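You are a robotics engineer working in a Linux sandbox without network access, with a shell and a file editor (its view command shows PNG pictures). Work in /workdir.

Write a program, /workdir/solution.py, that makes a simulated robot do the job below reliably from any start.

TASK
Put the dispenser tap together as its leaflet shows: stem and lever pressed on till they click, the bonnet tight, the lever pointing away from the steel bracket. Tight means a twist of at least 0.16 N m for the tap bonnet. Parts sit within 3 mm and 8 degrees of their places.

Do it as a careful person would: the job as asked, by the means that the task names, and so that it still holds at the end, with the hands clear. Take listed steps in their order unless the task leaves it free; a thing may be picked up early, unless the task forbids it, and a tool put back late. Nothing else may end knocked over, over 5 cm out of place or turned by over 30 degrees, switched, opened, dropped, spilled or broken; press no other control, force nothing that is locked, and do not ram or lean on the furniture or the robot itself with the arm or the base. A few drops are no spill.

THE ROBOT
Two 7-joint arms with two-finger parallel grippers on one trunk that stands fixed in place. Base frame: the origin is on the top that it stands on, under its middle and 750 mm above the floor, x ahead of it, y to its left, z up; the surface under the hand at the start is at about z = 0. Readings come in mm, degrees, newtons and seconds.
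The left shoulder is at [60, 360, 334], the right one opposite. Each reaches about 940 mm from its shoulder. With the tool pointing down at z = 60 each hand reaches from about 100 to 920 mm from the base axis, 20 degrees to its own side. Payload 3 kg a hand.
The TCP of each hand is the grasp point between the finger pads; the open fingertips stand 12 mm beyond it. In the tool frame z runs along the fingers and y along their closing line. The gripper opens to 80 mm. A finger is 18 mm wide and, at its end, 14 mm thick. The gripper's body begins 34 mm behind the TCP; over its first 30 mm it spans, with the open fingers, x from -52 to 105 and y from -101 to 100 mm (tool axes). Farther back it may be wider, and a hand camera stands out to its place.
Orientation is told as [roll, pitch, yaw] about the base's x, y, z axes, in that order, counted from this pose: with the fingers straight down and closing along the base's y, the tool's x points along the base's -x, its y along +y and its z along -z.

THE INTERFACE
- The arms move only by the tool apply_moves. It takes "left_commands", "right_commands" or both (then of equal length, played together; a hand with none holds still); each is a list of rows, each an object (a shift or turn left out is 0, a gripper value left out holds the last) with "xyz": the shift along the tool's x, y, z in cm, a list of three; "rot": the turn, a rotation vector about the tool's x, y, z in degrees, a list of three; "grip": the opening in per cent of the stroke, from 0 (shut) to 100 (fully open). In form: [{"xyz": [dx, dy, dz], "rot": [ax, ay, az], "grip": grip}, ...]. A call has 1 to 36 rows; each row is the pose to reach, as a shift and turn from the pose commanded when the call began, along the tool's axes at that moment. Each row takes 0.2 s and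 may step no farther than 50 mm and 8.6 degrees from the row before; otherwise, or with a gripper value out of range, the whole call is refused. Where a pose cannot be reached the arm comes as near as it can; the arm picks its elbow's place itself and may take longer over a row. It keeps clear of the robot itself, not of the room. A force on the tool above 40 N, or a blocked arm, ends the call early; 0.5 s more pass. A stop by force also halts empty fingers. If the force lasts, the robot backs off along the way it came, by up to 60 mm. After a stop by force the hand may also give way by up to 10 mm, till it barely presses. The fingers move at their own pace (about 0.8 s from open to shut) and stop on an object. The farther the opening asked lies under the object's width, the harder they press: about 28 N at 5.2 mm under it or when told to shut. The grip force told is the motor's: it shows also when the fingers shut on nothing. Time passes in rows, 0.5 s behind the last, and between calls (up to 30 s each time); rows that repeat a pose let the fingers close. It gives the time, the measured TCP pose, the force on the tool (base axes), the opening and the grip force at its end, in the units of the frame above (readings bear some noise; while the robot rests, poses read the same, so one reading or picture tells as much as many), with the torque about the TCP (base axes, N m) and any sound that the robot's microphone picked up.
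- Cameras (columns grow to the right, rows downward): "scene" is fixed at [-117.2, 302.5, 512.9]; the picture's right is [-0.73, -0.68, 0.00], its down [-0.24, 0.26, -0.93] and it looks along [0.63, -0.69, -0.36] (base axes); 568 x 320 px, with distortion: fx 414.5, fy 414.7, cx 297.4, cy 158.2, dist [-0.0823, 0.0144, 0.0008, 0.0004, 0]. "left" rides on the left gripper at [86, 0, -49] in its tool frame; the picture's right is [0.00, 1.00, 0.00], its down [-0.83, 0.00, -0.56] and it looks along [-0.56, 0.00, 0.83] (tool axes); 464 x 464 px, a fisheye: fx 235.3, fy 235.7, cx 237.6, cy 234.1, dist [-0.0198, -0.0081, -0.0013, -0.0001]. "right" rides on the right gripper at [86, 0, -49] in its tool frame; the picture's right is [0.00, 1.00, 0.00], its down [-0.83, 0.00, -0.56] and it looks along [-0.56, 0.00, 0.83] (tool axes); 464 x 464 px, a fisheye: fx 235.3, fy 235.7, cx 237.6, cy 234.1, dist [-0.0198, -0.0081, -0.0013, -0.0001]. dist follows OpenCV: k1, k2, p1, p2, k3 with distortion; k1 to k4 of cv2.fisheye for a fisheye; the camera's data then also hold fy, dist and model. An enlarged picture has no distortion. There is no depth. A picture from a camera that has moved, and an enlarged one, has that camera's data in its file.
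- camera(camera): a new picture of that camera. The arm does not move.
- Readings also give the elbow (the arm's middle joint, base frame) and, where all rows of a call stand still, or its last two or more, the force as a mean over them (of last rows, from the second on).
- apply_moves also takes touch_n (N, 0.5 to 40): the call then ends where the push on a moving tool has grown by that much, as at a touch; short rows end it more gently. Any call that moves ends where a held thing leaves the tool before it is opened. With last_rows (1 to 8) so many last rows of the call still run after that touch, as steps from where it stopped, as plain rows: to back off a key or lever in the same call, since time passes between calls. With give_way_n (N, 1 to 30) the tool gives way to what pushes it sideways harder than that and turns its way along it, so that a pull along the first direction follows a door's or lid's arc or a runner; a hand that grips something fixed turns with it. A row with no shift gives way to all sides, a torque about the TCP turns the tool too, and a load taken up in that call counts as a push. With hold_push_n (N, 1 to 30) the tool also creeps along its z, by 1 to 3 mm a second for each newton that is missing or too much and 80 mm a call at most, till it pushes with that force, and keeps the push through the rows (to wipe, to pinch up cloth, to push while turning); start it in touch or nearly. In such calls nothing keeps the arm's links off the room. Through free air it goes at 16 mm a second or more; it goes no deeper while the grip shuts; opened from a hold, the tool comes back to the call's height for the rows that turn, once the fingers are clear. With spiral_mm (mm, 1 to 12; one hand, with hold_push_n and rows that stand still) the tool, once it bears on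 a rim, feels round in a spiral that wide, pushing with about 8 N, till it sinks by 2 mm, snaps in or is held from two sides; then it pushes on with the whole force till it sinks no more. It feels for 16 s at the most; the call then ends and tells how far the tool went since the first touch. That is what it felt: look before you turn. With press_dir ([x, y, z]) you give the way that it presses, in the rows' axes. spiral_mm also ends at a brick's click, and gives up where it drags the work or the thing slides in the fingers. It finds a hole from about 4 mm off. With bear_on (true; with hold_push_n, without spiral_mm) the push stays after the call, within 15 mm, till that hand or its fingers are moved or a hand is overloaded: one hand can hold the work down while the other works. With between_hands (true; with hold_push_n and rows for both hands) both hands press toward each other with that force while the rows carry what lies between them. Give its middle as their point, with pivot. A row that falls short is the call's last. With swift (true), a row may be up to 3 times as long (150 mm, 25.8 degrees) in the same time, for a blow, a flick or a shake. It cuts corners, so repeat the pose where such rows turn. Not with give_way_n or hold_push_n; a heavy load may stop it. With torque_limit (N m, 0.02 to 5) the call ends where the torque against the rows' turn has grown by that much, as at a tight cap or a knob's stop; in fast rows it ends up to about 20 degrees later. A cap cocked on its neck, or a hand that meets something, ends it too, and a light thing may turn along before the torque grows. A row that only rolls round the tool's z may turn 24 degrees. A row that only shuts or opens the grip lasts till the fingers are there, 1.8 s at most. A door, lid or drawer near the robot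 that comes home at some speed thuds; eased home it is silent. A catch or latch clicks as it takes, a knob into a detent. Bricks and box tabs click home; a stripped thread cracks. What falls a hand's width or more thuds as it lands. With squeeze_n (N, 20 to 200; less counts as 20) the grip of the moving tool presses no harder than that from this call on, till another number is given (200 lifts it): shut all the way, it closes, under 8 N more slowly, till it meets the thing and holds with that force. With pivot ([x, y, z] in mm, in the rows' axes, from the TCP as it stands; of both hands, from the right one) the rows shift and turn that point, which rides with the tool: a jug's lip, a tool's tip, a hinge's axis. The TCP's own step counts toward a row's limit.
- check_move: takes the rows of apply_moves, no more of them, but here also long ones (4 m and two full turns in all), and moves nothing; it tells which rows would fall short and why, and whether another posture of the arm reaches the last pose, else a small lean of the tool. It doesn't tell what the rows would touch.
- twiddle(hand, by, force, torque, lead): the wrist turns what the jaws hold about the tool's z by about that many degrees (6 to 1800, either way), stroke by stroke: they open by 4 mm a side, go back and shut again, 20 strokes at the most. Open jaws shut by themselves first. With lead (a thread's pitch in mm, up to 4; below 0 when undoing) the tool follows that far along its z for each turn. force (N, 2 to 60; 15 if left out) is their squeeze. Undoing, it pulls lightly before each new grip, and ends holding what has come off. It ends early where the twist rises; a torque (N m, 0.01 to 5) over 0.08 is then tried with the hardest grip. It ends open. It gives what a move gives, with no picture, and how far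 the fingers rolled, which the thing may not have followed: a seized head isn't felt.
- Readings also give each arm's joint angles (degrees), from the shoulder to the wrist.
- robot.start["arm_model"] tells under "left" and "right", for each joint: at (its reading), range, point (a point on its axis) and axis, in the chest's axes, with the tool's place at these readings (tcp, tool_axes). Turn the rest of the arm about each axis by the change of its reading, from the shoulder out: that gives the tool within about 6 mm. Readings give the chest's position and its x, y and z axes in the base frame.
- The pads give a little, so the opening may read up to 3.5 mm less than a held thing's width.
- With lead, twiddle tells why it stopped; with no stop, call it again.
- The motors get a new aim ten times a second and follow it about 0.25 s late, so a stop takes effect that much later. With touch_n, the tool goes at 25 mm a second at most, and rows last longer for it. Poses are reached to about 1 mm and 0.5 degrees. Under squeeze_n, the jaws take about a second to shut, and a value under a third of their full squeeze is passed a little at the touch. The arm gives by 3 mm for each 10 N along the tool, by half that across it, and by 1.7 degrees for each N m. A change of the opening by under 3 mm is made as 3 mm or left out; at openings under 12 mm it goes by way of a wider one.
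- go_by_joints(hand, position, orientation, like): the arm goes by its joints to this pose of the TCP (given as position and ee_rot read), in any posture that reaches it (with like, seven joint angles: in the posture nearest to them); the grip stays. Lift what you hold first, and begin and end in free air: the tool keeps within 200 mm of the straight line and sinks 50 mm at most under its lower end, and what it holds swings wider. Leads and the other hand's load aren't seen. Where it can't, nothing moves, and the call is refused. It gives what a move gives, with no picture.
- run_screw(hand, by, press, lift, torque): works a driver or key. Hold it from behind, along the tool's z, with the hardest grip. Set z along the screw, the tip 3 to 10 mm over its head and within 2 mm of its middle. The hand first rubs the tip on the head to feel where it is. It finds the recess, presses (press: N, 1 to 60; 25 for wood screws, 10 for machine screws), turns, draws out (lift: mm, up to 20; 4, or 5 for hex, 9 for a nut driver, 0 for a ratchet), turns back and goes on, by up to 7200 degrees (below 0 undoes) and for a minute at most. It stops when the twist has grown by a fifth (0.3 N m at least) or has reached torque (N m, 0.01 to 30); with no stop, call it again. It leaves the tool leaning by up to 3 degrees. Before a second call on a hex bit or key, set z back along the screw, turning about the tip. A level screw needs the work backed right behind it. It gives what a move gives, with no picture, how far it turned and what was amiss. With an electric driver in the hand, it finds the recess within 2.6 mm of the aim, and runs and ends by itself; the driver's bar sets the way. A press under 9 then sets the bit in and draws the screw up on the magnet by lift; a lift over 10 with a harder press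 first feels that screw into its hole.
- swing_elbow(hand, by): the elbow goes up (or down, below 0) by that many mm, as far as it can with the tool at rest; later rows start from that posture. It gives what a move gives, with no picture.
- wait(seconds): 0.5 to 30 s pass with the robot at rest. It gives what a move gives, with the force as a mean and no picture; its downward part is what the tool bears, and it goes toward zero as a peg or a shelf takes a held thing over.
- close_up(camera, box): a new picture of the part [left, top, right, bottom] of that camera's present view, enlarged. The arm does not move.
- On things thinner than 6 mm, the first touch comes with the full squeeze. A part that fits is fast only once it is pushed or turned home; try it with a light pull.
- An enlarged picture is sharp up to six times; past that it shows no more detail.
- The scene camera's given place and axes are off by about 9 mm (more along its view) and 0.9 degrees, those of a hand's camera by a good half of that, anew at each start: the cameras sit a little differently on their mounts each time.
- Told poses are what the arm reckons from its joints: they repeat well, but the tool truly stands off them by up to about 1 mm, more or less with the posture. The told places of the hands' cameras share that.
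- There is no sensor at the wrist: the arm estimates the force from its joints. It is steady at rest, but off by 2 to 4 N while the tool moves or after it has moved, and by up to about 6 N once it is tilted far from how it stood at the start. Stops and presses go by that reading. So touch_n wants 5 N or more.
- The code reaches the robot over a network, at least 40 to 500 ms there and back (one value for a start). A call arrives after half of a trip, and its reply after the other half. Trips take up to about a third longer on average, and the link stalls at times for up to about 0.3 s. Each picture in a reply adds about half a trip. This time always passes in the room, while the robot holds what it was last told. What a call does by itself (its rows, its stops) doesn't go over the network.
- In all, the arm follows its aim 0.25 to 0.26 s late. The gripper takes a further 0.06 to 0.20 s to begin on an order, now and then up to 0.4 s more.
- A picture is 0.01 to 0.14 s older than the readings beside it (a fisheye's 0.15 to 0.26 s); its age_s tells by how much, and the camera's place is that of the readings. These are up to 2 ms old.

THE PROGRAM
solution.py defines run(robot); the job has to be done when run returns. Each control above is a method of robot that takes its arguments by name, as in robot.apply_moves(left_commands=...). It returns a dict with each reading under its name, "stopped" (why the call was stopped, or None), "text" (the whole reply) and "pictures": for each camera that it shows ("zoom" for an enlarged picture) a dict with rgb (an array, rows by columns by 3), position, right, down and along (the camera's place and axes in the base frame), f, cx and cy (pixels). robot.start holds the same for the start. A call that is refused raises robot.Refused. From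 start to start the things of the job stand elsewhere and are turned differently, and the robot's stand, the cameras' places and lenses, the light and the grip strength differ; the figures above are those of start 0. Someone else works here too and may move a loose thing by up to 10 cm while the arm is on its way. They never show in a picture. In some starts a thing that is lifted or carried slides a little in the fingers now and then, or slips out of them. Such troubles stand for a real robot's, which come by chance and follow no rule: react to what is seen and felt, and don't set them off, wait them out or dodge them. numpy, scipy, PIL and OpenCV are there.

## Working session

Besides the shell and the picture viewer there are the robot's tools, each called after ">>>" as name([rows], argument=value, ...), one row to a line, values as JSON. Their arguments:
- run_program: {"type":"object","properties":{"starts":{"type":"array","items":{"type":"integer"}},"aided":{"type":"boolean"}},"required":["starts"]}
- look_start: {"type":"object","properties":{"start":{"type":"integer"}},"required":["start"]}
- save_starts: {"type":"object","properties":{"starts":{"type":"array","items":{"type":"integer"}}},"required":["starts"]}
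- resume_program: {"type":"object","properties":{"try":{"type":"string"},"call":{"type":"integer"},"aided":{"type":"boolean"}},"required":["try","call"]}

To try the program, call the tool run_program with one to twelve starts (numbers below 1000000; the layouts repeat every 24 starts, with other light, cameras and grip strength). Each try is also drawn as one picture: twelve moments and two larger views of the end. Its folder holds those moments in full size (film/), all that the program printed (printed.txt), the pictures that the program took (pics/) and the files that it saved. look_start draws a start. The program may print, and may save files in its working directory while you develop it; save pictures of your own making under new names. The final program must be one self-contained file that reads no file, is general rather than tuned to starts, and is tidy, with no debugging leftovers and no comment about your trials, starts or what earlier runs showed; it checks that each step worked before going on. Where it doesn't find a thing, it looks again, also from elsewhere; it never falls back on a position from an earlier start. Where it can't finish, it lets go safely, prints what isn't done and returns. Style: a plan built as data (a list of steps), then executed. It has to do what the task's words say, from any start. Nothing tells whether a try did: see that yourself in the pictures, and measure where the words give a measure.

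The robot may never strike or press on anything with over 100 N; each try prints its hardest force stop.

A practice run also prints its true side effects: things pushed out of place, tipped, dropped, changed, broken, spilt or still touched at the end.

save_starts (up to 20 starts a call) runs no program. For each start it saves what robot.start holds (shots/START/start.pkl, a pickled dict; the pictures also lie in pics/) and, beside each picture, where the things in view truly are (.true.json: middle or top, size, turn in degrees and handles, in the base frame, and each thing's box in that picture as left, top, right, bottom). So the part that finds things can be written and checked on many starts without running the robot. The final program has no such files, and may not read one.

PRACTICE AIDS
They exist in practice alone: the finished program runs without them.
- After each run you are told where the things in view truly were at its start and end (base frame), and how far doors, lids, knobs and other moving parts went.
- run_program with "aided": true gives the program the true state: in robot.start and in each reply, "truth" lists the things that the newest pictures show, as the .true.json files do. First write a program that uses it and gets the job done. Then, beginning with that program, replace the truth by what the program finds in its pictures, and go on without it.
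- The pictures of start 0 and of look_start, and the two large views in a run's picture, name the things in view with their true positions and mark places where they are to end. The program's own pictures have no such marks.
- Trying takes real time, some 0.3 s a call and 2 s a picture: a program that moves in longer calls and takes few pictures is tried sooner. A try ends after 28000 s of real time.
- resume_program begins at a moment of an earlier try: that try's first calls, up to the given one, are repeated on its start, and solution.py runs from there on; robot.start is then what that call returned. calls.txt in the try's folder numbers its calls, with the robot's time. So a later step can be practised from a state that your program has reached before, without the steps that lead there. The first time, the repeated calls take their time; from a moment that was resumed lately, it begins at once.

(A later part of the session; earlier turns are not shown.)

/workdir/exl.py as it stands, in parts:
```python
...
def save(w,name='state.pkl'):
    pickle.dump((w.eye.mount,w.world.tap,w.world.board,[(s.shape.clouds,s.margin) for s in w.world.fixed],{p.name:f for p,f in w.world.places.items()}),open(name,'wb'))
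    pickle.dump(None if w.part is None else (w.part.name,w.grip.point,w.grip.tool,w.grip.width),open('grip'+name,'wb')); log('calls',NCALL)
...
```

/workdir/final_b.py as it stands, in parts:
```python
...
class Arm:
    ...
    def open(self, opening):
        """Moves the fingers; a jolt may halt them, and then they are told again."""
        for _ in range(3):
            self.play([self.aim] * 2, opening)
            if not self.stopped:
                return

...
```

>>> run_program(starts=[164,165,166,167,168,169,170,171,172,173,174,175])

```text
start 164: the program ran to its end; ended at 822 s after 443 calls; force stops 0; side effects: none; picture: runs/051_start164/film.png
truly, at the start (base frame, mm): seal cup middle [437.0, -226.0, 10.0], turned 168.0 degrees; tap spring middle [416.0, -273.0, 6.0], turned 120.0 degrees; valve stem middle [430.0, -485.0, 6.0], turned -165.0 degrees; tap bonnet middle [245.0, -405.0, 10.0], turned 95.0 degrees; blue tap lever middle [343.0, -507.0, 6.0], turned -135.0 degrees; dispenser tap leaflet middle [604.0, -220.0, 133.0], turned -100.0 degrees; mill spindle middle [403.0, 5.0, 68.0], turned -90.0 degrees; tap parts board middle [348.0, -395.0, 13.0], turned -90.0 degrees; spring collar middle [403.0, 59.0, 18.0], turned -90.0 degrees; domed nut middle [346.0, 2.0, 23.0], turned -90.0 degrees; thumb nut middle [346.0, 56.0, 21.0], turned -90.0 degrees; mill spring middle [403.0, 113.0, 20.0], turned -90.0 degrees; crank knob middle [290.0, 30.0, 29.0], turned -90.0 degrees; mill parts board middle [348.0, 85.0, 11.0], turned -90.0 degrees; thumb nut middle [346.0, 109.0, 21.0], turned -90.0 degrees; grind ring middle [406.0, 167.0, 21.0], turned -90.0 degrees
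truly, at the end (base frame, mm): seal cup middle [339.0, -215.0, 56.0], turned 178.0 degrees; tap spring middle [338.0, -214.0, 74.0], turned 156.0 degrees; valve stem middle [338.0, -215.0, 77.0], turned -85.0 degrees; tap bonnet middle [338.0, -215.0, 73.0], turned 125.0 degrees; blue tap lever middle [323.0, -215.0, 93.0], turned -90.0 degrees; tap parts board middle [348.0, -392.0, 13.0], turned -90.0 degrees; dispenser tap leaflet middle [604.0, -220.0, 133.0], turned -100.0 degrees; hand mill leaflet middle [642.0, 330.0, 133.0], turned -90.0 degrees; mill spindle middle [403.0, 5.0, 68.0], turned -90.0 degrees; domed nut middle [346.0, 2.0, 23.0], turned -90.0 degrees; crank knob middle [290.0, 30.0, 29.0], turned -90.0 degrees; mill case middle [333.0, 300.0, 69.0], turned -90.0 degrees; grind ring middle [406.0, 167.0, 21.0], turned -90.0 degrees; mill spring middle [403.0, 113.0, 20.0], turned -90.0 degrees; cone burr middle [342.0, 165.0, 23.0], turned -90.0 degrees; thumb nut middle [346.0, 56.0, 21.0], turned -90.0 degrees
The tap is assembled.

start 165: the program ran to its end; ended at 753 s after 458 calls; force stops 0; side effects: none; picture: runs/051_start165/film.png
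truly, at the start (base frame, mm): seal cup middle [198.0, -214.0, 10.0], turned -80.0 degrees; tap spring middle [447.0, -208.0, 6.0], turned -158.0 degrees; valve stem middle [450.0, -426.0, 6.0], turned 15.0 degrees; tap bonnet middle [368.0, -336.0, 24.0], turned -136.0 degrees; blue tap lever middle [308.0, -268.0, 6.0], turned 54.0 degrees; mill spindle middle [403.0, 5.0, 68.0], turned -90.0 degrees; tap parts board middle [352.0, -394.0, 13.0], turned -89.0 degrees; dispenser tap leaflet middle [594.0, -285.0, 133.0], turned -84.0 degrees; spring collar middle [403.0, 59.0, 18.0], turned -90.0 degrees; domed nut middle [346.0, 2.0, 23.0], turned -90.0 degrees; mill spring middle [403.0, 113.0, 20.0], turned -90.0 degrees; thumb nut middle [346.0, 56.0, 21.0], turned -90.0 degrees; thumb nut middle [346.0, 109.0, 21.0], turned -90.0 degrees; grind ring middle [406.0, 167.0, 21.0], turned -90.0 degrees; crank knob middle [290.0, 30.0, 29.0], turned -90.0 degrees; mill parts board middle [348.0, 85.0, 11.0], turned -90.0 degrees
truly, at the end (base frame, mm): tap spring middle [338.0, -215.0, 74.0], turned 69.0 degrees; valve stem middle [339.0, -215.0, 77.0], turned -73.0 degrees; tap bonnet middle [338.0, -215.0, 73.0], turned -75.0 degrees; blue tap lever middle [323.0, -215.0, 93.0], turned -89.0 degrees; dispenser tap leaflet middle [594.0, -285.0, 133.0], turned -84.0 degrees; tap parts board middle [352.0, -394.0, 13.0], turned -89.0 degrees; hand mill leaflet middle [642.0, 330.0, 133.0], turned -90.0 degrees; mill spindle middle [403.0, 5.0, 68.0], turned -90.0 degrees; domed nut middle [346.0, 2.0, 23.0], turned -90.0 degrees; crank knob middle [290.0, 30.0, 29.0], turned -90.0 degrees; mill case middle [333.0, 300.0, 69.0], turned -90.0 degrees; grind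 ring middle [406.0, 167.0, 21.0], turned -90.0 degrees; mill spring middle [403.0, 113.0, 20.0], turned -90.0 degrees; thumb nut middle [346.0, 56.0, 21.0], turned -90.0 degrees; cone burr middle [342.0, 165.0, 23.0], turned -90.0 degrees; spring collar middle [403.0, 59.0, 18.0], turned -90.0 degrees
The tap is assembled.

start 166: the program ran to its end; ended at 783 s after 455 calls; force stops 0; side effects: none; picture: runs/051_start166/film.png
truly, at the start (base frame, mm): seal cup middle [425.0, -309.0, 10.0], turned 1.0 degrees; valve stem middle [437.0, -502.0, 6.0], turned -36.0 degrees; tap bonnet middle [270.0, -608.0, 10.0], turned -149.0 degrees; blue tap lever middle [327.0, -357.0, 7.0], turned 154.0 degrees; mill spindle middle [403.0, -95.0, 68.0], turned -90.0 degrees; spring collar middle [403.0, -41.0, 18.0], turned -90.0 degrees; mill spring middle [403.0, 13.0, 20.0], turned -90.0 degrees; dispenser tap leaflet middle [577.0, -336.0, 133.0], turned -86.0 degrees; domed nut middle [346.0, -98.0, 23.0], turned -90.0 degrees; grind ring middle [406.0, 67.0, 21.0], turned -90.0 degrees; thumb nut middle [346.0, -44.0, 21.0], turned -90.0 degrees; thumb nut middle [346.0, 9.0, 21.0], turned -90.0 degrees; mill parts board middle [348.0, -15.0, 11.0], turned -90.0 degrees; crank knob middle [290.0, -70.0, 29.0], turned -90.0 degrees; cone burr middle [342.0, 65.0, 23.0], turned -90.0 degrees; hand mill leaflet middle [642.0, 230.0, 133.0], turned -90.0 degrees
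truly, at the end (base frame, mm): seal cup middle [338.0, -315.0, 56.0], turned 174.0 degrees; valve stem middle [338.0, -315.0, 77.0], turned -105.0 degrees; tap bonnet middle [338.0, -315.0, 73.0], turned -173.0 degrees; blue tap lever middle [323.0, -315.0, 93.0], turned -90.0 degrees; mill spindle middle [403.0, -95.0, 68.0], turned -90.0 degrees; domed nut middle [346.0, -98.0, 23.0], turned -90.0 degrees; crank knob middle [290.0, -70.0, 29.0], turned -90.0 degrees; dispenser tap leaflet middle [577.0, -336.0, 133.0], turned -86.0 degrees; hand mill leaflet middle [642.0, 230.0, 133.0], turned -90.0 degrees; thumb nut middle [346.0, -44.0, 21.0], turned -90.0 degrees; spring collar middle [403.0, -41.0, 18.0], turned -90.0 degrees; mill parts board middle [348.0, -15.0, 11.0], turned -90.0 degrees; thumb nut middle [346.0, 9.0, 21.0], turned -90.0 degrees; mill spring middle [403.0, 13.0, 20.0], turned -90.0 degrees; tap parts board middle [348.0, -495.0, 13.0], turned -90.0 degrees; mill case middle [333.0, 200.0, 69.0], turned -90.0 degrees
While trying to put the seal cup into the body: the seal cup is not where it was
The tap is assembled.

start 167: the program ran to its end; ended at 848 s after 531 calls; force stops 0; side effects: none; picture: runs/051_start167/film.png
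truly, at the start (base frame, mm): seal cup middle [401.0, -511.0, 10.0], turned -46.0 degrees; tap spring middle [402.0, -360.0, 20.0], turned -157.0 degrees; valve stem middle [241.0, -302.0, 6.0], turned -57.0 degrees; tap bonnet middle [258.0, -466.0, 10.0], turned 4.0 degrees; blue tap lever middle [239.0, -414.0, 6.0], turned -96.0 degrees; mill spindle middle [403.0, 5.0, 68.0], turned -90.0 degrees; dispenser tap leaflet middle [542.0, -268.0, 133.0], turned -86.0 degrees; spring collar middle [403.0, 59.0, 18.0], turned -90.0 degrees; domed nut middle [346.0, 2.0, 23.0], turned -90.0 degrees; tap parts board middle [348.0, -395.0, 13.0], turned -90.0 degrees; mill spring middle [403.0, 113.0, 20.0], turned -90.0 degrees; thumb nut middle [346.0, 56.0, 21.0], turned -90.0 degrees; thumb nut middle [346.0, 109.0, 21.0], turned -90.0 degrees; crank knob middle [290.0, 30.0, 29.0], turned -90.0 degrees; mill parts board middle [348.0, 85.0, 11.0], turned -90.0 degrees; grind ring middle [406.0, 167.0, 21.0], turned -90.0 degrees
truly, at the end (base frame, mm): seal cup middle [339.0, -214.0, 56.0], turned 104.0 degrees; tap spring middle [340.0, -214.0, 74.0], turned -81.0 degrees; valve stem middle [338.0, -214.0, 77.0], turned -86.0 degrees; tap bonnet middle [338.0, -215.0, 73.0], turned 34.0 degrees; blue tap lever middle [323.0, -215.0, 93.0], turned -90.0 degrees; dispenser tap leaflet middle [542.0, -268.0, 133.0], turned -86.0 degrees; tap parts board middle [348.0, -395.0, 13.0], turned -90.0 degrees; hand mill leaflet middle [642.0, 330.0, 133.0], turned -90.0 degrees; mill spindle middle [403.0, 5.0, 68.0], turned -90.0 degrees; domed nut middle [346.0, 2.0, 23.0], turned -90.0 degrees; crank knob middle [290.0, 30.0, 29.0], turned -90.0 degrees; mill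 case middle [333.0, 300.0, 69.0], turned -90.0 degrees; grind ring middle [406.0, 167.0, 21.0], turned -90.0 degrees; mill spring middle [403.0, 113.0, 20.0], turned -90.0 degrees; thumb nut middle [346.0, 56.0, 21.0], turned -90.0 degrees; cone burr middle [342.0, 165.0, 23.0], turned -90.0 degrees
While trying to put the spring over the stem: the spring is not where it was
While trying to put the lever on the stem, pointing away from the bracket: the lever does not sit in the tap
The tap is assembled.

start 168: the program ran to its end; ended at 944 s after 626 calls; force stops 0; side effects: none; picture: runs/051_start168/film.png
truly, at the start (base frame, mm): seal cup middle [284.0, -540.0, 10.0], turned 161.0 degrees; tap spring middle [496.0, -467.0, 6.0], turned 37.0 degrees; valve stem middle [385.0, -584.0, 6.0], turned -176.0 degrees; tap bonnet middle [453.0, -408.0, 10.0], turned -152.0 degrees; blue tap lever middle [255.0, -455.0, 20.0], turned 144.0 degrees; mill spindle middle [403.0, -95.0, 68.0], turned -90.0 degrees; tap parts board middle [256.0, -394.0, 13.0], turned -69.0 degrees; mill spring middle [403.0, 13.0, 20.0], turned -90.0 degrees; spring collar middle [403.0, -41.0, 18.0], turned -90.0 degrees; dispenser tap leaflet middle [637.0, -391.0, 133.0], turned -89.0 degrees; grind ring middle [406.0, 67.0, 21.0], turned -90.0 degrees; hand mill leaflet middle [642.0, 230.0, 133.0], turned -90.0 degrees; thumb nut middle [346.0, 9.0, 21.0], turned -90.0 degrees; thumb nut middle [346.0, -44.0, 21.0], turned -90.0 degrees; domed nut middle [346.0, -98.0, 23.0], turned -90.0 degrees; mill parts board middle [348.0, -15.0, 11.0], turned -90.0 degrees
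truly, at the end (base frame, mm): tap spring middle [339.0, -314.0, 74.0], turned -118.0 degrees; tap bonnet middle [338.0, -315.0, 73.0], turned 59.0 degrees; blue tap lever middle [323.0, -315.0, 93.0], turned -90.0 degrees; mill spindle middle [403.0, -95.0, 68.0], turned -90.0 degrees; domed nut middle [346.0, -98.0, 23.0], turned -90.0 degrees; crank knob middle [290.0, -70.0, 29.0], turned -90.0 degrees; hand mill leaflet middle [642.0, 230.0, 133.0], turned -90.0 degrees; tap parts board middle [256.0, -394.0, 13.0], turned -69.0 degrees; thumb nut middle [346.0, -44.0, 21.0], turned -90.0 degrees; spring collar middle [403.0, -41.0, 18.0], turned -90.0 degrees; mill parts board middle [348.0, -15.0, 11.0], turned -90.0 degrees; thumb nut middle [346.0, 9.0, 21.0], turned -90.0 degrees; mill spring middle [403.0, 13.0, 20.0], turned -90.0 degrees; mill case middle [333.0, 200.0, 69.0], turned -90.0 degrees; dispenser tap leaflet middle [637.0, -391.0, 133.0], turned -89.0 degrees; mill crank middle [288.0, 31.0, 25.0], turned -90.0 degrees
While trying to put the seal cup into the body: the seal cup does not sit in the tap
While trying to put the seal cup into the body: the hand has no room round the seal cup
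While trying to put the seal cup into the body: the seal cup is not to be seen
While trying to put the seal cup into the body: the hand has no room round the seal cup
While trying to put the seal cup into the body: the seal cup is not to be seen
The tap is assembled.

start 169: the program ran to its end; ended at 692 s after 453 calls; force stops 0; side effects: none; picture: runs/051_start169/film.png
truly, at the start (base frame, mm): seal cup middle [273.0, -275.0, 10.0], turned 19.0 degrees; tap spring middle [411.0, -393.0, 6.0], turned 44.0 degrees; valve stem middle [441.0, -287.0, 6.0], turned 8.0 degrees; tap bonnet middle [435.0, -510.0, 10.0], turned -155.0 degrees; blue tap lever middle [353.0, -490.0, 19.0], turned 147.0 degrees; mill spindle middle [403.0, -95.0, 68.0], turned -90.0 degrees; spring collar middle [403.0, -41.0, 18.0], turned -90.0 degrees; mill spring middle [403.0, 13.0, 20.0], turned -90.0 degrees; grind ring middle [406.0, 67.0, 21.0], turned -90.0 degrees; domed nut middle [346.0, -98.0, 23.0], turned -90.0 degrees; thumb nut middle [346.0, -44.0, 21.0], turned -90.0 degrees; tap parts board middle [322.0, -522.0, 13.0], turned -102.0 degrees; thumb nut middle [346.0, 9.0, 21.0], turned -90.0 degrees; dispenser tap leaflet middle [607.0, -359.0, 133.0], turned -80.0 degrees; mill parts board middle [348.0, -15.0, 11.0], turned -90.0 degrees; cone burr middle [342.0, 65.0, 23.0], turned -90.0 degrees
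truly, at the end (base frame, mm): seal cup middle [339.0, -315.0, 56.0], turned -54.0 degrees; tap spring middle [340.0, -314.0, 74.0], turned 14.0 degrees; valve stem middle [339.0, -315.0, 77.0], turned -34.0 degrees; tap bonnet middle [338.0, -315.0, 73.0], turned -133.0 degrees; blue tap lever middle [323.0, -315.0, 93.0], turned -90.0 degrees; mill spindle middle [403.0, -95.0, 68.0], turned -90.0 degrees; domed nut middle [346.0, -98.0, 23.0], turned -90.0 degrees; crank knob middle [290.0, -70.0, 29.0], turned -90.0 degrees; hand mill leaflet middle [642.0, 230.0, 133.0], turned -90.0 degrees; thumb nut middle [346.0, -44.0, 21.0], turned -90.0 degrees; spring collar middle [403.0, -41.0, 18.0], turned -90.0 degrees; dispenser tap leaflet middle [607.0, -359.0, 133.0], turned -80.0 degrees; mill parts board middle [348.0, -15.0, 11.0], turned -90.0 degrees; thumb nut middle [346.0, 9.0, 21.0], turned -90.0 degrees; mill spring middle [403.0, 13.0, 20.0], turned -90.0 degrees; mill case middle [333.0, 200.0, 69.0], turned -90.0 degrees
The tap is assembled.

start 170: the program ran to its end; ended at 608 s after 428 calls; force stops 0; side effects: none; picture: runs/051_start170/film.png
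truly, at the start (base frame, mm): seal cup middle [403.0, -654.0, 10.0], turned 50.0 degrees; tap spring middle [277.0, -517.0, 20.0], turned -104.0 degrees; valve stem middle [417.0, -605.0, 6.0], turned -13.0 degrees; tap bonnet middle [201.0, -624.0, 10.0], turned 72.0 degrees; blue tap lever middle [377.0, -427.0, 6.0], turned 136.0 degrees; dispenser tap leaflet middle [568.0, -400.0, 133.0], turned -83.0 degrees; mill spindle middle [353.0, -145.0, 68.0], turned -90.0 degrees; spring collar middle [353.0, -91.0, 18.0], turned -90.0 degrees; mill spring middle [353.0, -37.0, 20.0], turned -90.0 degrees; grind ring middle [356.0, 17.0, 21.0], turned -90.0 degrees; tap parts board middle [298.0, -545.0, 13.0], turned -90.0 degrees; thumb nut middle [296.0, -94.0, 21.0], turned -90.0 degrees; thumb nut middle [296.0, -41.0, 21.0], turned -90.0 degrees; domed nut middle [296.0, -148.0, 23.0], turned -90.0 degrees; hand mill leaflet middle [592.0, 180.0, 133.0], turned -90.0 degrees; mill parts board middle [298.0, -65.0, 11.0], turned -90.0 degrees
truly, at the end (base frame, mm): seal cup middle [288.0, -365.0, 56.0], turned -34.0 degrees; tap spring middle [287.0, -365.0, 74.0], turned -97.0 degrees; valve stem middle [288.0, -365.0, 77.0], turned -103.0 degrees; tap bonnet middle [288.0, -365.0, 73.0], turned 132.0 degrees; blue tap lever middle [272.0, -365.0, 93.0], turned -89.0 degrees; mill spindle middle [353.0, -145.0, 68.0], turned -90.0 degrees; domed nut middle [296.0, -148.0, 23.0], turned -90.0 degrees; crank knob middle [240.0, -120.0, 29.0], turned -90.0 degrees; thumb nut middle [296.0, -94.0, 21.0], turned -90.0 degrees; spring collar middle [353.0, -91.0, 18.0], turned -90.0 degrees; hand mill leaflet middle [592.0, 180.0, 133.0], turned -90.0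 degrees; mill parts board middle [298.0, -65.0, 11.0], turned -90.0 degrees; thumb nut middle [296.0, -41.0, 21.0], turned -90.0 degrees; dispenser tap leaflet middle [568.0, -400.0, 133.0], turned -83.0 degrees; mill spring middle [353.0, -37.0, 20.0], turned -90.0 degrees; mill crank middle [238.0, -19.0, 25.0], turned -90.0 degrees
The tap is assembled.

start 171: the program ran to its end; ended at 498 s after 394 calls; force stops 0; side effects: none; picture: runs/051_start171/film.png
truly, at the start (base frame, mm): seal cup middle [236.0, -573.0, 10.0], turned 128.0 degrees; tap spring middle [455.0, -338.0, 6.0], turned 5.0 degrees; valve stem middle [269.0, -313.0, 6.0], turned -10.0 degrees; tap bonnet middle [454.0, -540.0, 10.0], turned 10.0 degrees; blue tap lever middle [337.0, -576.0, 11.0], turned -151.0 degrees; dispenser tap leaflet middle [624.0, -409.0, 133.0], turned -86.0 degrees; tap parts board middle [348.0, -495.0, 13.0], turned -90.0 degrees; mill spindle middle [403.0, -95.0, 68.0], turned -90.0 degrees; spring collar middle [403.0, -41.0, 18.0], turned -90.0 degrees; mill spring middle [403.0, 13.0, 20.0], turned -90.0 degrees; domed nut middle [346.0, -98.0, 23.0], turned -90.0 degrees; thumb nut middle [346.0, -44.0, 21.0], turned -90.0 degrees; grind ring middle [406.0, 67.0, 21.0], turned -90.0 degrees; thumb nut middle [346.0, 9.0, 21.0], turned -90.0 degrees; mill parts board middle [348.0, -15.0, 11.0], turned -90.0 degrees; crank knob middle [290.0, -70.0, 29.0], turned -90.0 degrees
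truly, at the end (base frame, mm): tap spring middle [338.0, -315.0, 74.0], turned 33.0 degrees; valve stem middle [338.0, -315.0, 77.0], turned -111.0 degrees; tap bonnet middle [338.0, -315.0, 73.0], turned -76.0 degrees; blue tap lever middle [323.0, -315.0, 93.0], turned -90.0 degrees; mill spindle middle [403.0, -95.0, 68.0], turned -90.0 degrees; domed nut middle [346.0, -98.0, 23.0], turned -90.0 degrees; crank knob middle [290.0, -70.0, 29.0], turned -90.0 degrees; hand mill leaflet middle [642.0, 230.0, 133.0], turned -90.0 degrees; thumb nut middle [346.0, -44.0, 21.0], turned -90.0 degrees; spring collar middle [403.0, -41.0, 18.0], turned -90.0 degrees; mill parts board middle [348.0, -15.0, 11.0], turned -90.0 degrees; thumb nut middle [346.0, 9.0, 21.0], turned -90.0 degrees; mill spring middle [403.0, 13.0, 20.0], turned -90.0 degrees; mill case middle [333.0, 200.0, 69.0], turned -90.0 degrees; dispenser tap leaflet middle [624.0, -409.0, 133.0], turned -86.0 degrees; tap parts board middle [348.0, -495.0, 13.0], turned -90.0 degrees
The tap is assembled.

start 172: the program ran to its end; ended at 716 s after 530 calls; force stops 0; side effects: none; picture: runs/051_start172/film.png
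truly, at the start (base frame, mm): seal cup middle [462.0, -384.0, 10.0], turned 177.0 degrees; tap spring middle [324.0, -397.0, 20.0], turned -131.0 degrees; valve stem middle [441.0, -309.0, 6.0], turned 139.0 degrees; tap bonnet middle [246.0, -476.0, 10.0], turned -46.0 degrees; blue tap lever middle [349.0, -279.0, 6.0], turned 85.0 degrees; dispenser tap leaflet middle [599.0, -202.0, 133.0], turned -88.0 degrees; mill spindle middle [403.0, 5.0, 68.0], turned -90.0 degrees; spring collar middle [403.0, 59.0, 18.0], turned -90.0 degrees; domed nut middle [346.0, 2.0, 23.0], turned -90.0 degrees; mill spring middle [403.0, 113.0, 20.0], turned -90.0 degrees; tap parts board middle [348.0, -395.0, 13.0], turned -90.0 degrees; thumb nut middle [346.0, 56.0, 21.0], turned -90.0 degrees; thumb nut middle [346.0, 109.0, 21.0], turned -90.0 degrees; mill parts board middle [348.0, 85.0, 11.0], turned -90.0 degrees; grind ring middle [406.0, 167.0, 21.0], turned -90.0 degrees; crank knob middle [290.0, 30.0, 29.0], turned -90.0 degrees
truly, at the end (base frame, mm): seal cup middle [339.0, -215.0, 56.0], turned -155.0 degrees; tap spring middle [338.0, -215.0, 74.0], turned -48.0 degrees; valve stem middle [339.0, -215.0, 77.0], turned 56.0 degrees; tap bonnet middle [338.0, -215.0, 73.0], turned 59.0 degrees; blue tap lever middle [323.0, -215.0, 93.0], turned -91.0 degrees; tap parts board middle [348.0, -395.0, 13.0], turned -90.0 degrees; dispenser tap leaflet middle [599.0, -202.0, 133.0], turned -88.0 degrees; hand mill leaflet middle [642.0, 330.0, 133.0], turned -90.0 degrees; mill spindle middle [403.0, 5.0, 68.0], turned -90.0 degrees; domed nut middle [346.0, 2.0, 23.0], turned -90.0 degrees; crank knob middle [290.0, 30.0, 29.0], turned -90.0 degrees;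 mill case middle [333.0, 300.0, 69.0], turned -90.0 degrees; grind ring middle [406.0, 167.0, 21.0], turned -90.0 degrees; mill spring middle [403.0, 113.0, 20.0], turned -90.0 degrees; thumb nut middle [346.0, 56.0, 21.0], turned -90.0 degrees; cone burr middle [342.0, 165.0, 23.0], turned -90.0 degrees
While trying to put the stem into the seal cup: the stem is not in the fingers
The tap is assembled.

start 173: the program ran to its end; ended at 752 s after 475 calls; force stops 0; side effects: none; picture: runs/051_start173/film.png
truly, at the start (base frame, mm): seal cup middle [221.0, -234.0, 10.0], turned 31.0 degrees; tap spring middle [404.0, -395.0, 20.0], turned -43.0 degrees; valve stem middle [460.0, -273.0, 6.0], turned -112.0 degrees; tap bonnet middle [336.0, -285.0, 10.0], turned 108.0 degrees; blue tap lever middle [253.0, -473.0, 6.0], turned 115.0 degrees; mill spindle middle [403.0, 5.0, 68.0], turned -90.0 degrees; dispenser tap leaflet middle [607.0, -305.0, 133.0], turned -90.0 degrees; tap parts board middle [348.0, -395.0, 13.0], turned -90.0 degrees; spring collar middle [403.0, 59.0, 18.0], turned -90.0 degrees; domed nut middle [346.0, 2.0, 23.0], turned -90.0 degrees; mill spring middle [403.0, 113.0, 20.0], turned -90.0 degrees; thumb nut middle [346.0, 56.0, 21.0], turned -90.0 degrees; thumb nut middle [346.0, 109.0, 21.0], turned -90.0 degrees; crank knob middle [290.0, 30.0, 29.0], turned -90.0 degrees; mill parts board middle [348.0, 85.0, 11.0], turned -90.0 degrees; grind ring middle [406.0, 167.0, 21.0], turned -90.0 degrees
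truly, at the end (base frame, mm): tap spring middle [340.0, -215.0, 74.0], turned -1.0 degrees; valve stem middle [338.0, -214.0, 77.0], turned -104.0 degrees; tap bonnet middle [338.0, -215.0, 73.0], turned 70.0 degrees; blue tap lever middle [322.0, -215.0, 93.0], turned -89.0 degrees; tap parts board middle [348.0, -395.0, 13.0], turned -90.0 degrees; dispenser tap leaflet middle [607.0, -305.0, 133.0], turned -90.0 degrees; hand mill leaflet middle [642.0, 330.0, 133.0], turned -90.0 degrees; mill spindle middle [403.0, 5.0, 68.0], turned -90.0 degrees; domed nut middle [346.0, 2.0, 23.0], turned -90.0 degrees; crank knob middle [290.0, 30.0, 29.0], turned -90.0 degrees; mill case middle [333.0, 300.0, 69.0], turned -90.0 degrees; grind ring middle [406.0, 167.0, 21.0], turned -90.0 degrees; mill spring middle [403.0, 113.0, 20.0], turned -90.0 degrees; thumb nut middle [346.0, 56.0, 21.0], turned -90.0 degrees; cone burr middle [342.0, 165.0, 23.0], turned -90.0 degrees; spring collar middle [403.0, 59.0, 18.0], turned -90.0 degrees
The tap is assembled.

start 174: the program ran to its end; ended at 713 s after 525 calls; force stops 0; side effects: none; picture: runs/051_start174/film.png
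truly, at the start (base frame, mm): seal cup middle [428.0, -368.0, 10.0], turned -47.0 degrees; tap spring middle [308.0, -507.0, 6.0], turned -3.0 degrees; valve stem middle [206.0, -550.0, 6.0], turned -94.0 degrees; tap bonnet middle [261.0, -473.0, 10.0], turned -82.0 degrees; blue tap lever middle [364.0, -639.0, 20.0], turned -66.0 degrees; hand mill leaflet middle [642.0, 130.0, 133.0], turned -90.0 degrees; tap parts board middle [387.0, -628.0, 13.0], turned -82.0 degrees; grind ring middle [406.0, -33.0, 21.0], turned -90.0 degrees; mill spring middle [403.0, -87.0, 20.0], turned -90.0 degrees; dispenser tap leaflet middle [617.0, -472.0, 133.0], turned -98.0 degrees; mill spindle middle [403.0, -195.0, 68.0], turned -90.0 degrees; spring collar middle [403.0, -141.0, 18.0], turned -90.0 degrees; cone burr middle [342.0, -35.0, 23.0], turned -90.0 degrees; thumb nut middle [346.0, -91.0, 21.0], turned -90.0 degrees; mill case middle [333.0, 100.0, 69.0], turned -90.0 degrees; mill parts board middle [348.0, -115.0, 11.0], turned -90.0 degrees
truly, at the end (base frame, mm): seal cup middle [339.0, -415.0, 56.0], turned 91.0 degrees; tap bonnet middle [338.0, -415.0, 73.0], turned -52.0 degrees; blue tap lever middle [323.0, -415.0, 93.0], turned -90.0 degrees; mill spindle middle [403.0, -195.0, 68.0], turned -90.0 degrees; domed nut middle [346.0, -198.0, 23.0], turned -90.0 degrees; crank knob middle [290.0, -170.0, 29.0], turned -90.0 degrees; thumb nut middle [346.0, -144.0, 21.0], turned -90.0 degrees; spring collar middle [403.0, -141.0, 18.0], turned -90.0 degrees; thumb nut middle [346.0, -91.0, 21.0], turned -90.0 degrees; mill parts board middle [348.0, -115.0, 11.0], turned -90.0 degrees; mill spring middle [403.0, -87.0, 20.0], turned -90.0 degrees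; mill crank middle [288.0, -69.0, 25.0], turned -90.0 degrees; cone burr middle [342.0, -35.0, 23.0], turned -90.0 degrees; hand mill leaflet middle [642.0, 130.0, 133.0], turned -90.0 degrees; grind ring middle [406.0, -33.0, 21.0], turned -90.0 degrees; ring burr middle [423.0, 255.0, 9.0], turned -90.0 degrees
While trying to put the lever on the stem, pointing away from the bracket: the lever is not in the fingers
The tap is assembled.

start 175: the program ran to its end; ended at 830 s after 607 calls; force stops 0; side effects: none; picture: runs/051_start175/film.png
truly, at the start (base frame, mm): seal cup middle [420.0, -335.0, 10.0], turned 109.0 degrees; tap spring middle [440.0, -430.0, 6.0], turned -51.0 degrees; valve stem middle [337.0, -489.0, 6.0], turned 18.0 degrees; tap bonnet middle [414.0, -283.0, 10.0], turned 1.0 degrees; blue tap lever middle [245.0, -448.0, 6.0], turned -140.0 degrees; mill spindle middle [403.0, 5.0, 68.0], turned -90.0 degrees; dispenser tap leaflet middle [608.0, -225.0, 133.0], turned -100.0 degrees; spring collar middle [403.0, 59.0, 18.0], turned -90.0 degrees; domed nut middle [346.0, 2.0, 23.0], turned -90.0 degrees; thumb nut middle [346.0, 56.0, 21.0], turned -90.0 degrees; mill spring middle [403.0, 113.0, 20.0], turned -90.0 degrees; tap parts board middle [348.0, -395.0, 13.0], turned -90.0 degrees; crank knob middle [290.0, 30.0, 29.0], turned -90.0 degrees; thumb nut middle [346.0, 109.0, 21.0], turned -90.0 degrees; mill parts board middle [348.0, 85.0, 11.0], turned -90.0 degrees; grind ring middle [406.0, 167.0, 21.0], turned -90.0 degrees
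truly, at the end (base frame, mm): seal cup middle [338.0, -215.0, 56.0], turned 113.0 degrees; tap spring middle [337.0, -215.0, 74.0], turned -43.0 degrees; valve stem middle [338.0, -215.0, 77.0], turned -96.0 degrees; tap bonnet middle [338.0, -215.0, 73.0], turned 99.0 degrees; blue tap lever middle [323.0, -215.0, 93.0], turned -91.0 degrees; tap parts board middle [348.0, -395.0, 13.0], turned -90.0 degrees; dispenser tap leaflet middle [608.0, -225.0, 133.0], turned -100.0 degrees; hand mill leaflet middle [642.0, 330.0, 133.0], turned -90.0 degrees; mill spindle middle [403.0, 5.0, 68.0], turned -90.0 degrees; domed nut middle [346.0, 2.0, 23.0], turned -90.0 degrees; crank knob middle [290.0, 30.0, 29.0], turned -90.0 degrees; mill case middle [333.0, 300.0, 69.0], turned -90.0 degrees; grind ring middle [406.0, 167.0, 21.0], turned -90.0 degrees; mill spring middle [403.0, 113.0, 20.0], turned -90.0 degrees; thumb nut middle [346.0, 56.0, 21.0], turned -90.0 degrees; cone burr middle [342.0, 165.0, 23.0], turned -90.0 degrees
While trying to put the stem into the seal cup: the stem is not in the fingers
While trying to put the stem into the seal cup: the stem is not in the fingers
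While trying to put the bonnet on the body: the bonnet is not where it was
The tap is assembled.
```

View /workdir/runs/051_start168/film.png

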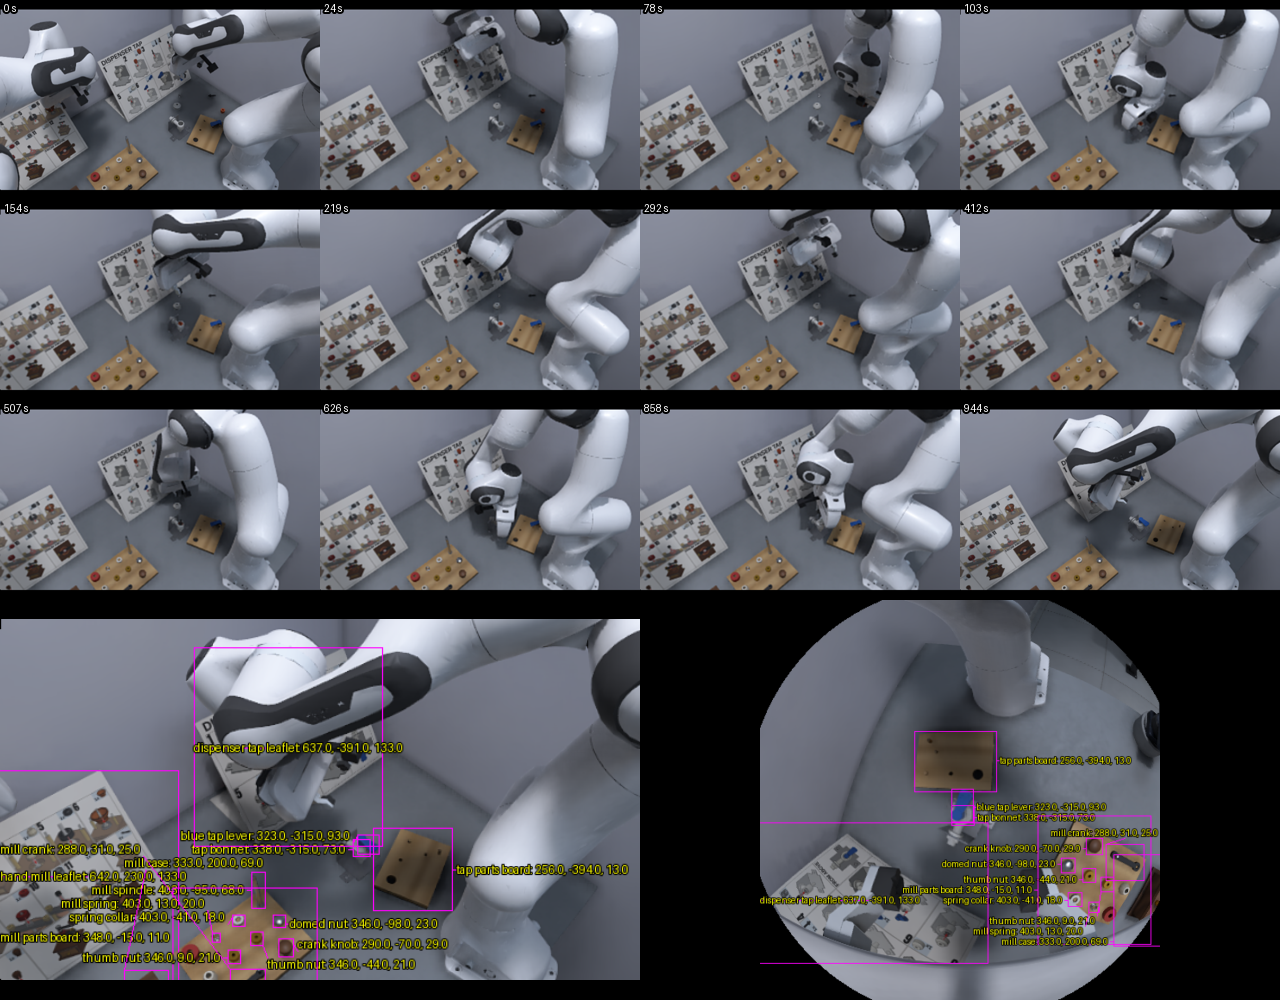

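```bash
cd /workdir && ls runs/051_start168 runs/051_start168/film; ls runs/051_start168/pics | wc -l; sed -n 1,3p runs/051_start168/calls.txt | cut -c1-250; awk 'NR>=28 && NR<=130' runs/051_start168/calls.txt | cut -c1-110
```

```text
runs/051_start168:
calls.txt
film
film.png
pics
printed.txt
solution.py

runs/051_start168/film:
00_0s.png
01_24s.png
02_78s.png
03_103s.png
04_154s.png
05_219s.png
06_292s.png
07_412s.png
08_507s.png
09_626s.png
10_858s.png
11_944s.png
308
1 1.2 s wait
2 3.9 s apply_moves
3 6.1 s go_by_joints
28 24.8 s close_up
29 25.2 s close_up
30 25.7 s close_up
31 26.2 s close_up
32 26.7 s close_up
33 27.1 s close_up
34 27.6 s close_up
35 49.6 s apply_moves
36 52.4 s go_by_joints
37 54.2 s go_by_joints
38 56.0 s go_by_joints
39 57.9 s go_by_joints
40 59.7 s go_by_joints
41 62.7 s go_by_joints
42 64.0 s go_by_joints
43 65.2 s apply_moves
44 65.6 s close_up
45 67.6 s apply_moves
46 68.0 s close_up
47 70.2 s apply_moves
48 71.8 s apply_moves
49 73.2 s apply_moves
50 74.7 s apply_moves
51 75.0 s close_up
52 78.4 s apply_moves
53 80.3 s go_by_joints
54 81.5 s apply_moves
55 81.8 s close_up
56 83.9 s apply_moves
57 85.1 s apply_moves
58 85.4 s close_up
59 87.4 s apply_moves
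60 88.6 s apply_moves
61 89.8 s apply_moves
62 91.0 s apply_moves
63 92.3 s apply_moves
64 93.5 s apply_moves
65 94.6 s apply_moves
66 95.8 s apply_moves
67 97.2 s apply_moves
68 99.2 s apply_moves
69 100.7 s apply_moves
70 102.7 s go_by_joints
71 104.7 s go_by_joints
72 105.9 s apply_moves
73 106.2 s close_up
74 107.8 s apply_moves
75 109.9 s go_by_joints
76 111.4 s go_by_joints
77 113.2 s go_by_joints
78 114.4 s apply_moves
79 114.8 s close_up
80 137.8 s apply_moves
81 139.6 s go_by_joints
82 141.2 s go_by_joints
83 143.2 s go_by_joints
84 146.1 s go_by_joints
85 146.5 s camera
86 146.9 s close_up
87 147.4 s close_up
88 147.9 s close_up
89 148.4 s close_up
90 148.8 s close_up
91 149.3 s close_up
92 151.8 s go_by_joints
93 153.7 s go_by_joints
94 154.1 s camera
95 154.6 s close_up
96 155.0 s close_up
97 155.5 s close_up
98 155.9 s close_up
99 156.4 s close_up
100 156.9 s close_up
101 159.1 s go_by_joints
102 160.8 s go_by_joints
103 161.2 s camera
104 161.6 s close_up
105 162.1 s close_up
106 162.5 s close_up
107 163.2 s close_up
108 163.7 s close_up
109 164.1 s close_up
110 170.7 s apply_moves
111 172.6 s go_by_joints
112 174.4 s go_by_joints
113 174.7 s camera
114 175.2 s close_up
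115 175.6 s close_up
116 176.1 s close_up
117 176.6 s close_up
118 177.0 s close_up
119 177.4 s close_up
120 179.7 s go_by_joints
121 180.1 s camera
122 180.5 s close_up
123 181.0 s close_up
124 181.5 s close_up
125 182.0 s close_up
126 182.5 s close_up
127 182.9 s close_up
128 185.2 s go_by_joints
129 187.1 s go_by_joints
130 187.4 s camera
```

```bash
cd /workdir && ls runs/051_start168/pics | grep png | tr '\n' ' ' | cut -c1-3000; echo; awk 'NR>130 && NR<=330 && /close_up/ {if (p!~/camera|close_up/) printf "%s ", $1} {p=$0}' runs/051_start168/calls.txt; cat mont.py
```

```text
000_left.png 000_right.png 000_scene.png 006_zoom.png 008_zoom.png 011_right.png 012_zoom.png 013_zoom.png 014_zoom.png 015_zoom.png 016_zoom.png 017_zoom.png 018_zoom.png 021_right.png 022_zoom.png 023_zoom.png 024_zoom.png 025_zoom.png 026_zoom.png 027_zoom.png 028_zoom.png 031_right.png 032_zoom.png 033_zoom.png 034_zoom.png 035_zoom.png 036_zoom.png 037_zoom.png 038_zoom.png 051_zoom.png 053_zoom.png 060_zoom.png 065_zoom.png 069_zoom.png 087_zoom.png 094_zoom.png 102_right.png 103_zoom.png 104_zoom.png 105_zoom.png 106_zoom.png 107_zoom.png 108_zoom.png 111_right.png 113_zoom.png 114_zoom.png 115_zoom.png 116_zoom.png 117_zoom.png 118_zoom.png 121_right.png 122_zoom.png 123_zoom.png 124_zoom.png 126_zoom.png 127_zoom.png 128_zoom.png 133_right.png 134_zoom.png 135_zoom.png 136_zoom.png 137_zoom.png 138_zoom.png 139_zoom.png 141_right.png 142_zoom.png 143_zoom.png 144_zoom.png 145_zoom.png 147_zoom.png 148_zoom.png 151_right.png 152_zoom.png 153_zoom.png 154_zoom.png 155_zoom.png 156_zoom.png 157_zoom.png 169_zoom.png 184_zoom.png 192_right.png 193_zoom.png 194_zoom.png 195_zoom.png 196_zoom.png 197_zoom.png 198_zoom.png 202_right.png 203_zoom.png 204_zoom.png 205_zoom.png 206_zoom.png 207_zoom.png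 208_zoom.png 211_right.png 212_zoom.png 213_zoom.png 214_zoom.png 215_zoom.png 216_zoom.png 217_zoom.png 222_right.png 223_zoom.png 224_zoom.png 225_zoom.png 226_zoom.png 227_zoom.png 228_zoom.png 230_right.png 231_zoom.png 232_zoom.png 233_zoom.png 234_zoom.png 235_zoom.png 236_zoom.png 240_right.png 241_zoom.png 242_zoom.png 243_zoom.png 244_zoom.png 245_zoom.png 246_zoom.png 255_zoom.png 270_zoom.png 277_zoom.png 279_zoom.png 284_zoom.png 290_zoom.png 307_zoom.png 309_zoom.png 315_zoom.png 322_zoom.png 325_zoom.png 357_zoom.png 363_zoom.png 365_zoom.png 371_zoom.png 379_zoom.png 382_zoom.png 410_zoom.png 415_zoom.png 417_zoom.png 422_zoom.png 434_zoom.png 437_zoom.png 467_zoom.png 614_zoom.png 622_zoom.png 624_zoom.png 629_zoom.png 637_zoom.png 640_zoom.png 643_zoom.png 670_zoom.png 

146 159 225 239 245 247 252 257 273 275 280 287 290 320 326 328 import sys
from PIL import Image, ImageDraw
def mont(files,out,cols=3,scale=1,rot=0,label=True):
    ims=[Image.open(f).convert('RGB') for f in files]
    if rot: ims=[i.rotate(rot) for i in ims]
    W=max(i.size[0] for i in ims);H=max(i.size[1] for i in ims)
    W=int(W*scale);H=int(H*scale)
    rows=(len(ims)+cols-1)//cols
    m=Image.new('RGB',(W*cols,H*rows))
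    for k,im in enumerate(ims):
        im=im.resize((int(im.size[0]*scale),int(im.size[1]*scale)),Image.LANCZOS)
        if label: ImageDraw.Draw(im).text((3,3),'/'.join(files[k].split('/')[-3:]).replace('runs/',''),fill=(255,255,0))
        m.paste(im,((k%cols)*W,(k//cols)*H))
    m.save(out)
if __name__=='__main__':
    a=sys.argv[1:]
    mont(a[4:],a[0],int(a[1]),float(a[2]),int(a[3]))
```

```bash
cd /workdir && P=runs/051_start168/pics; python3 - <<'E'
from PIL import Image, ImageDraw
import numpy as np
P='/workdir/runs/051_start168/pics/'
ids=[69,87,94,169,184,255,270,322,325,382,467,670]
m=Image.new('RGB',(4*330,3*330))
for k,i in enumerate(ids):
    im=np.array(Image.open(P+'%03d_zoom.png'%i).convert('RGB').resize((330,330),Image.LANCZOS)).astype(float)
    im=Image.fromarray((255*np.clip(im/np.percentile(im,99.5),0,1)**0.7).astype('uint8'))
    ImageDraw.Draw(im).text((3,3),str(i),fill=(255,255,0)); m.paste(im,(k%4*330,k//4*330))
m.save('/workdir/v/m1.png')
E
```

```text
(no output)
```

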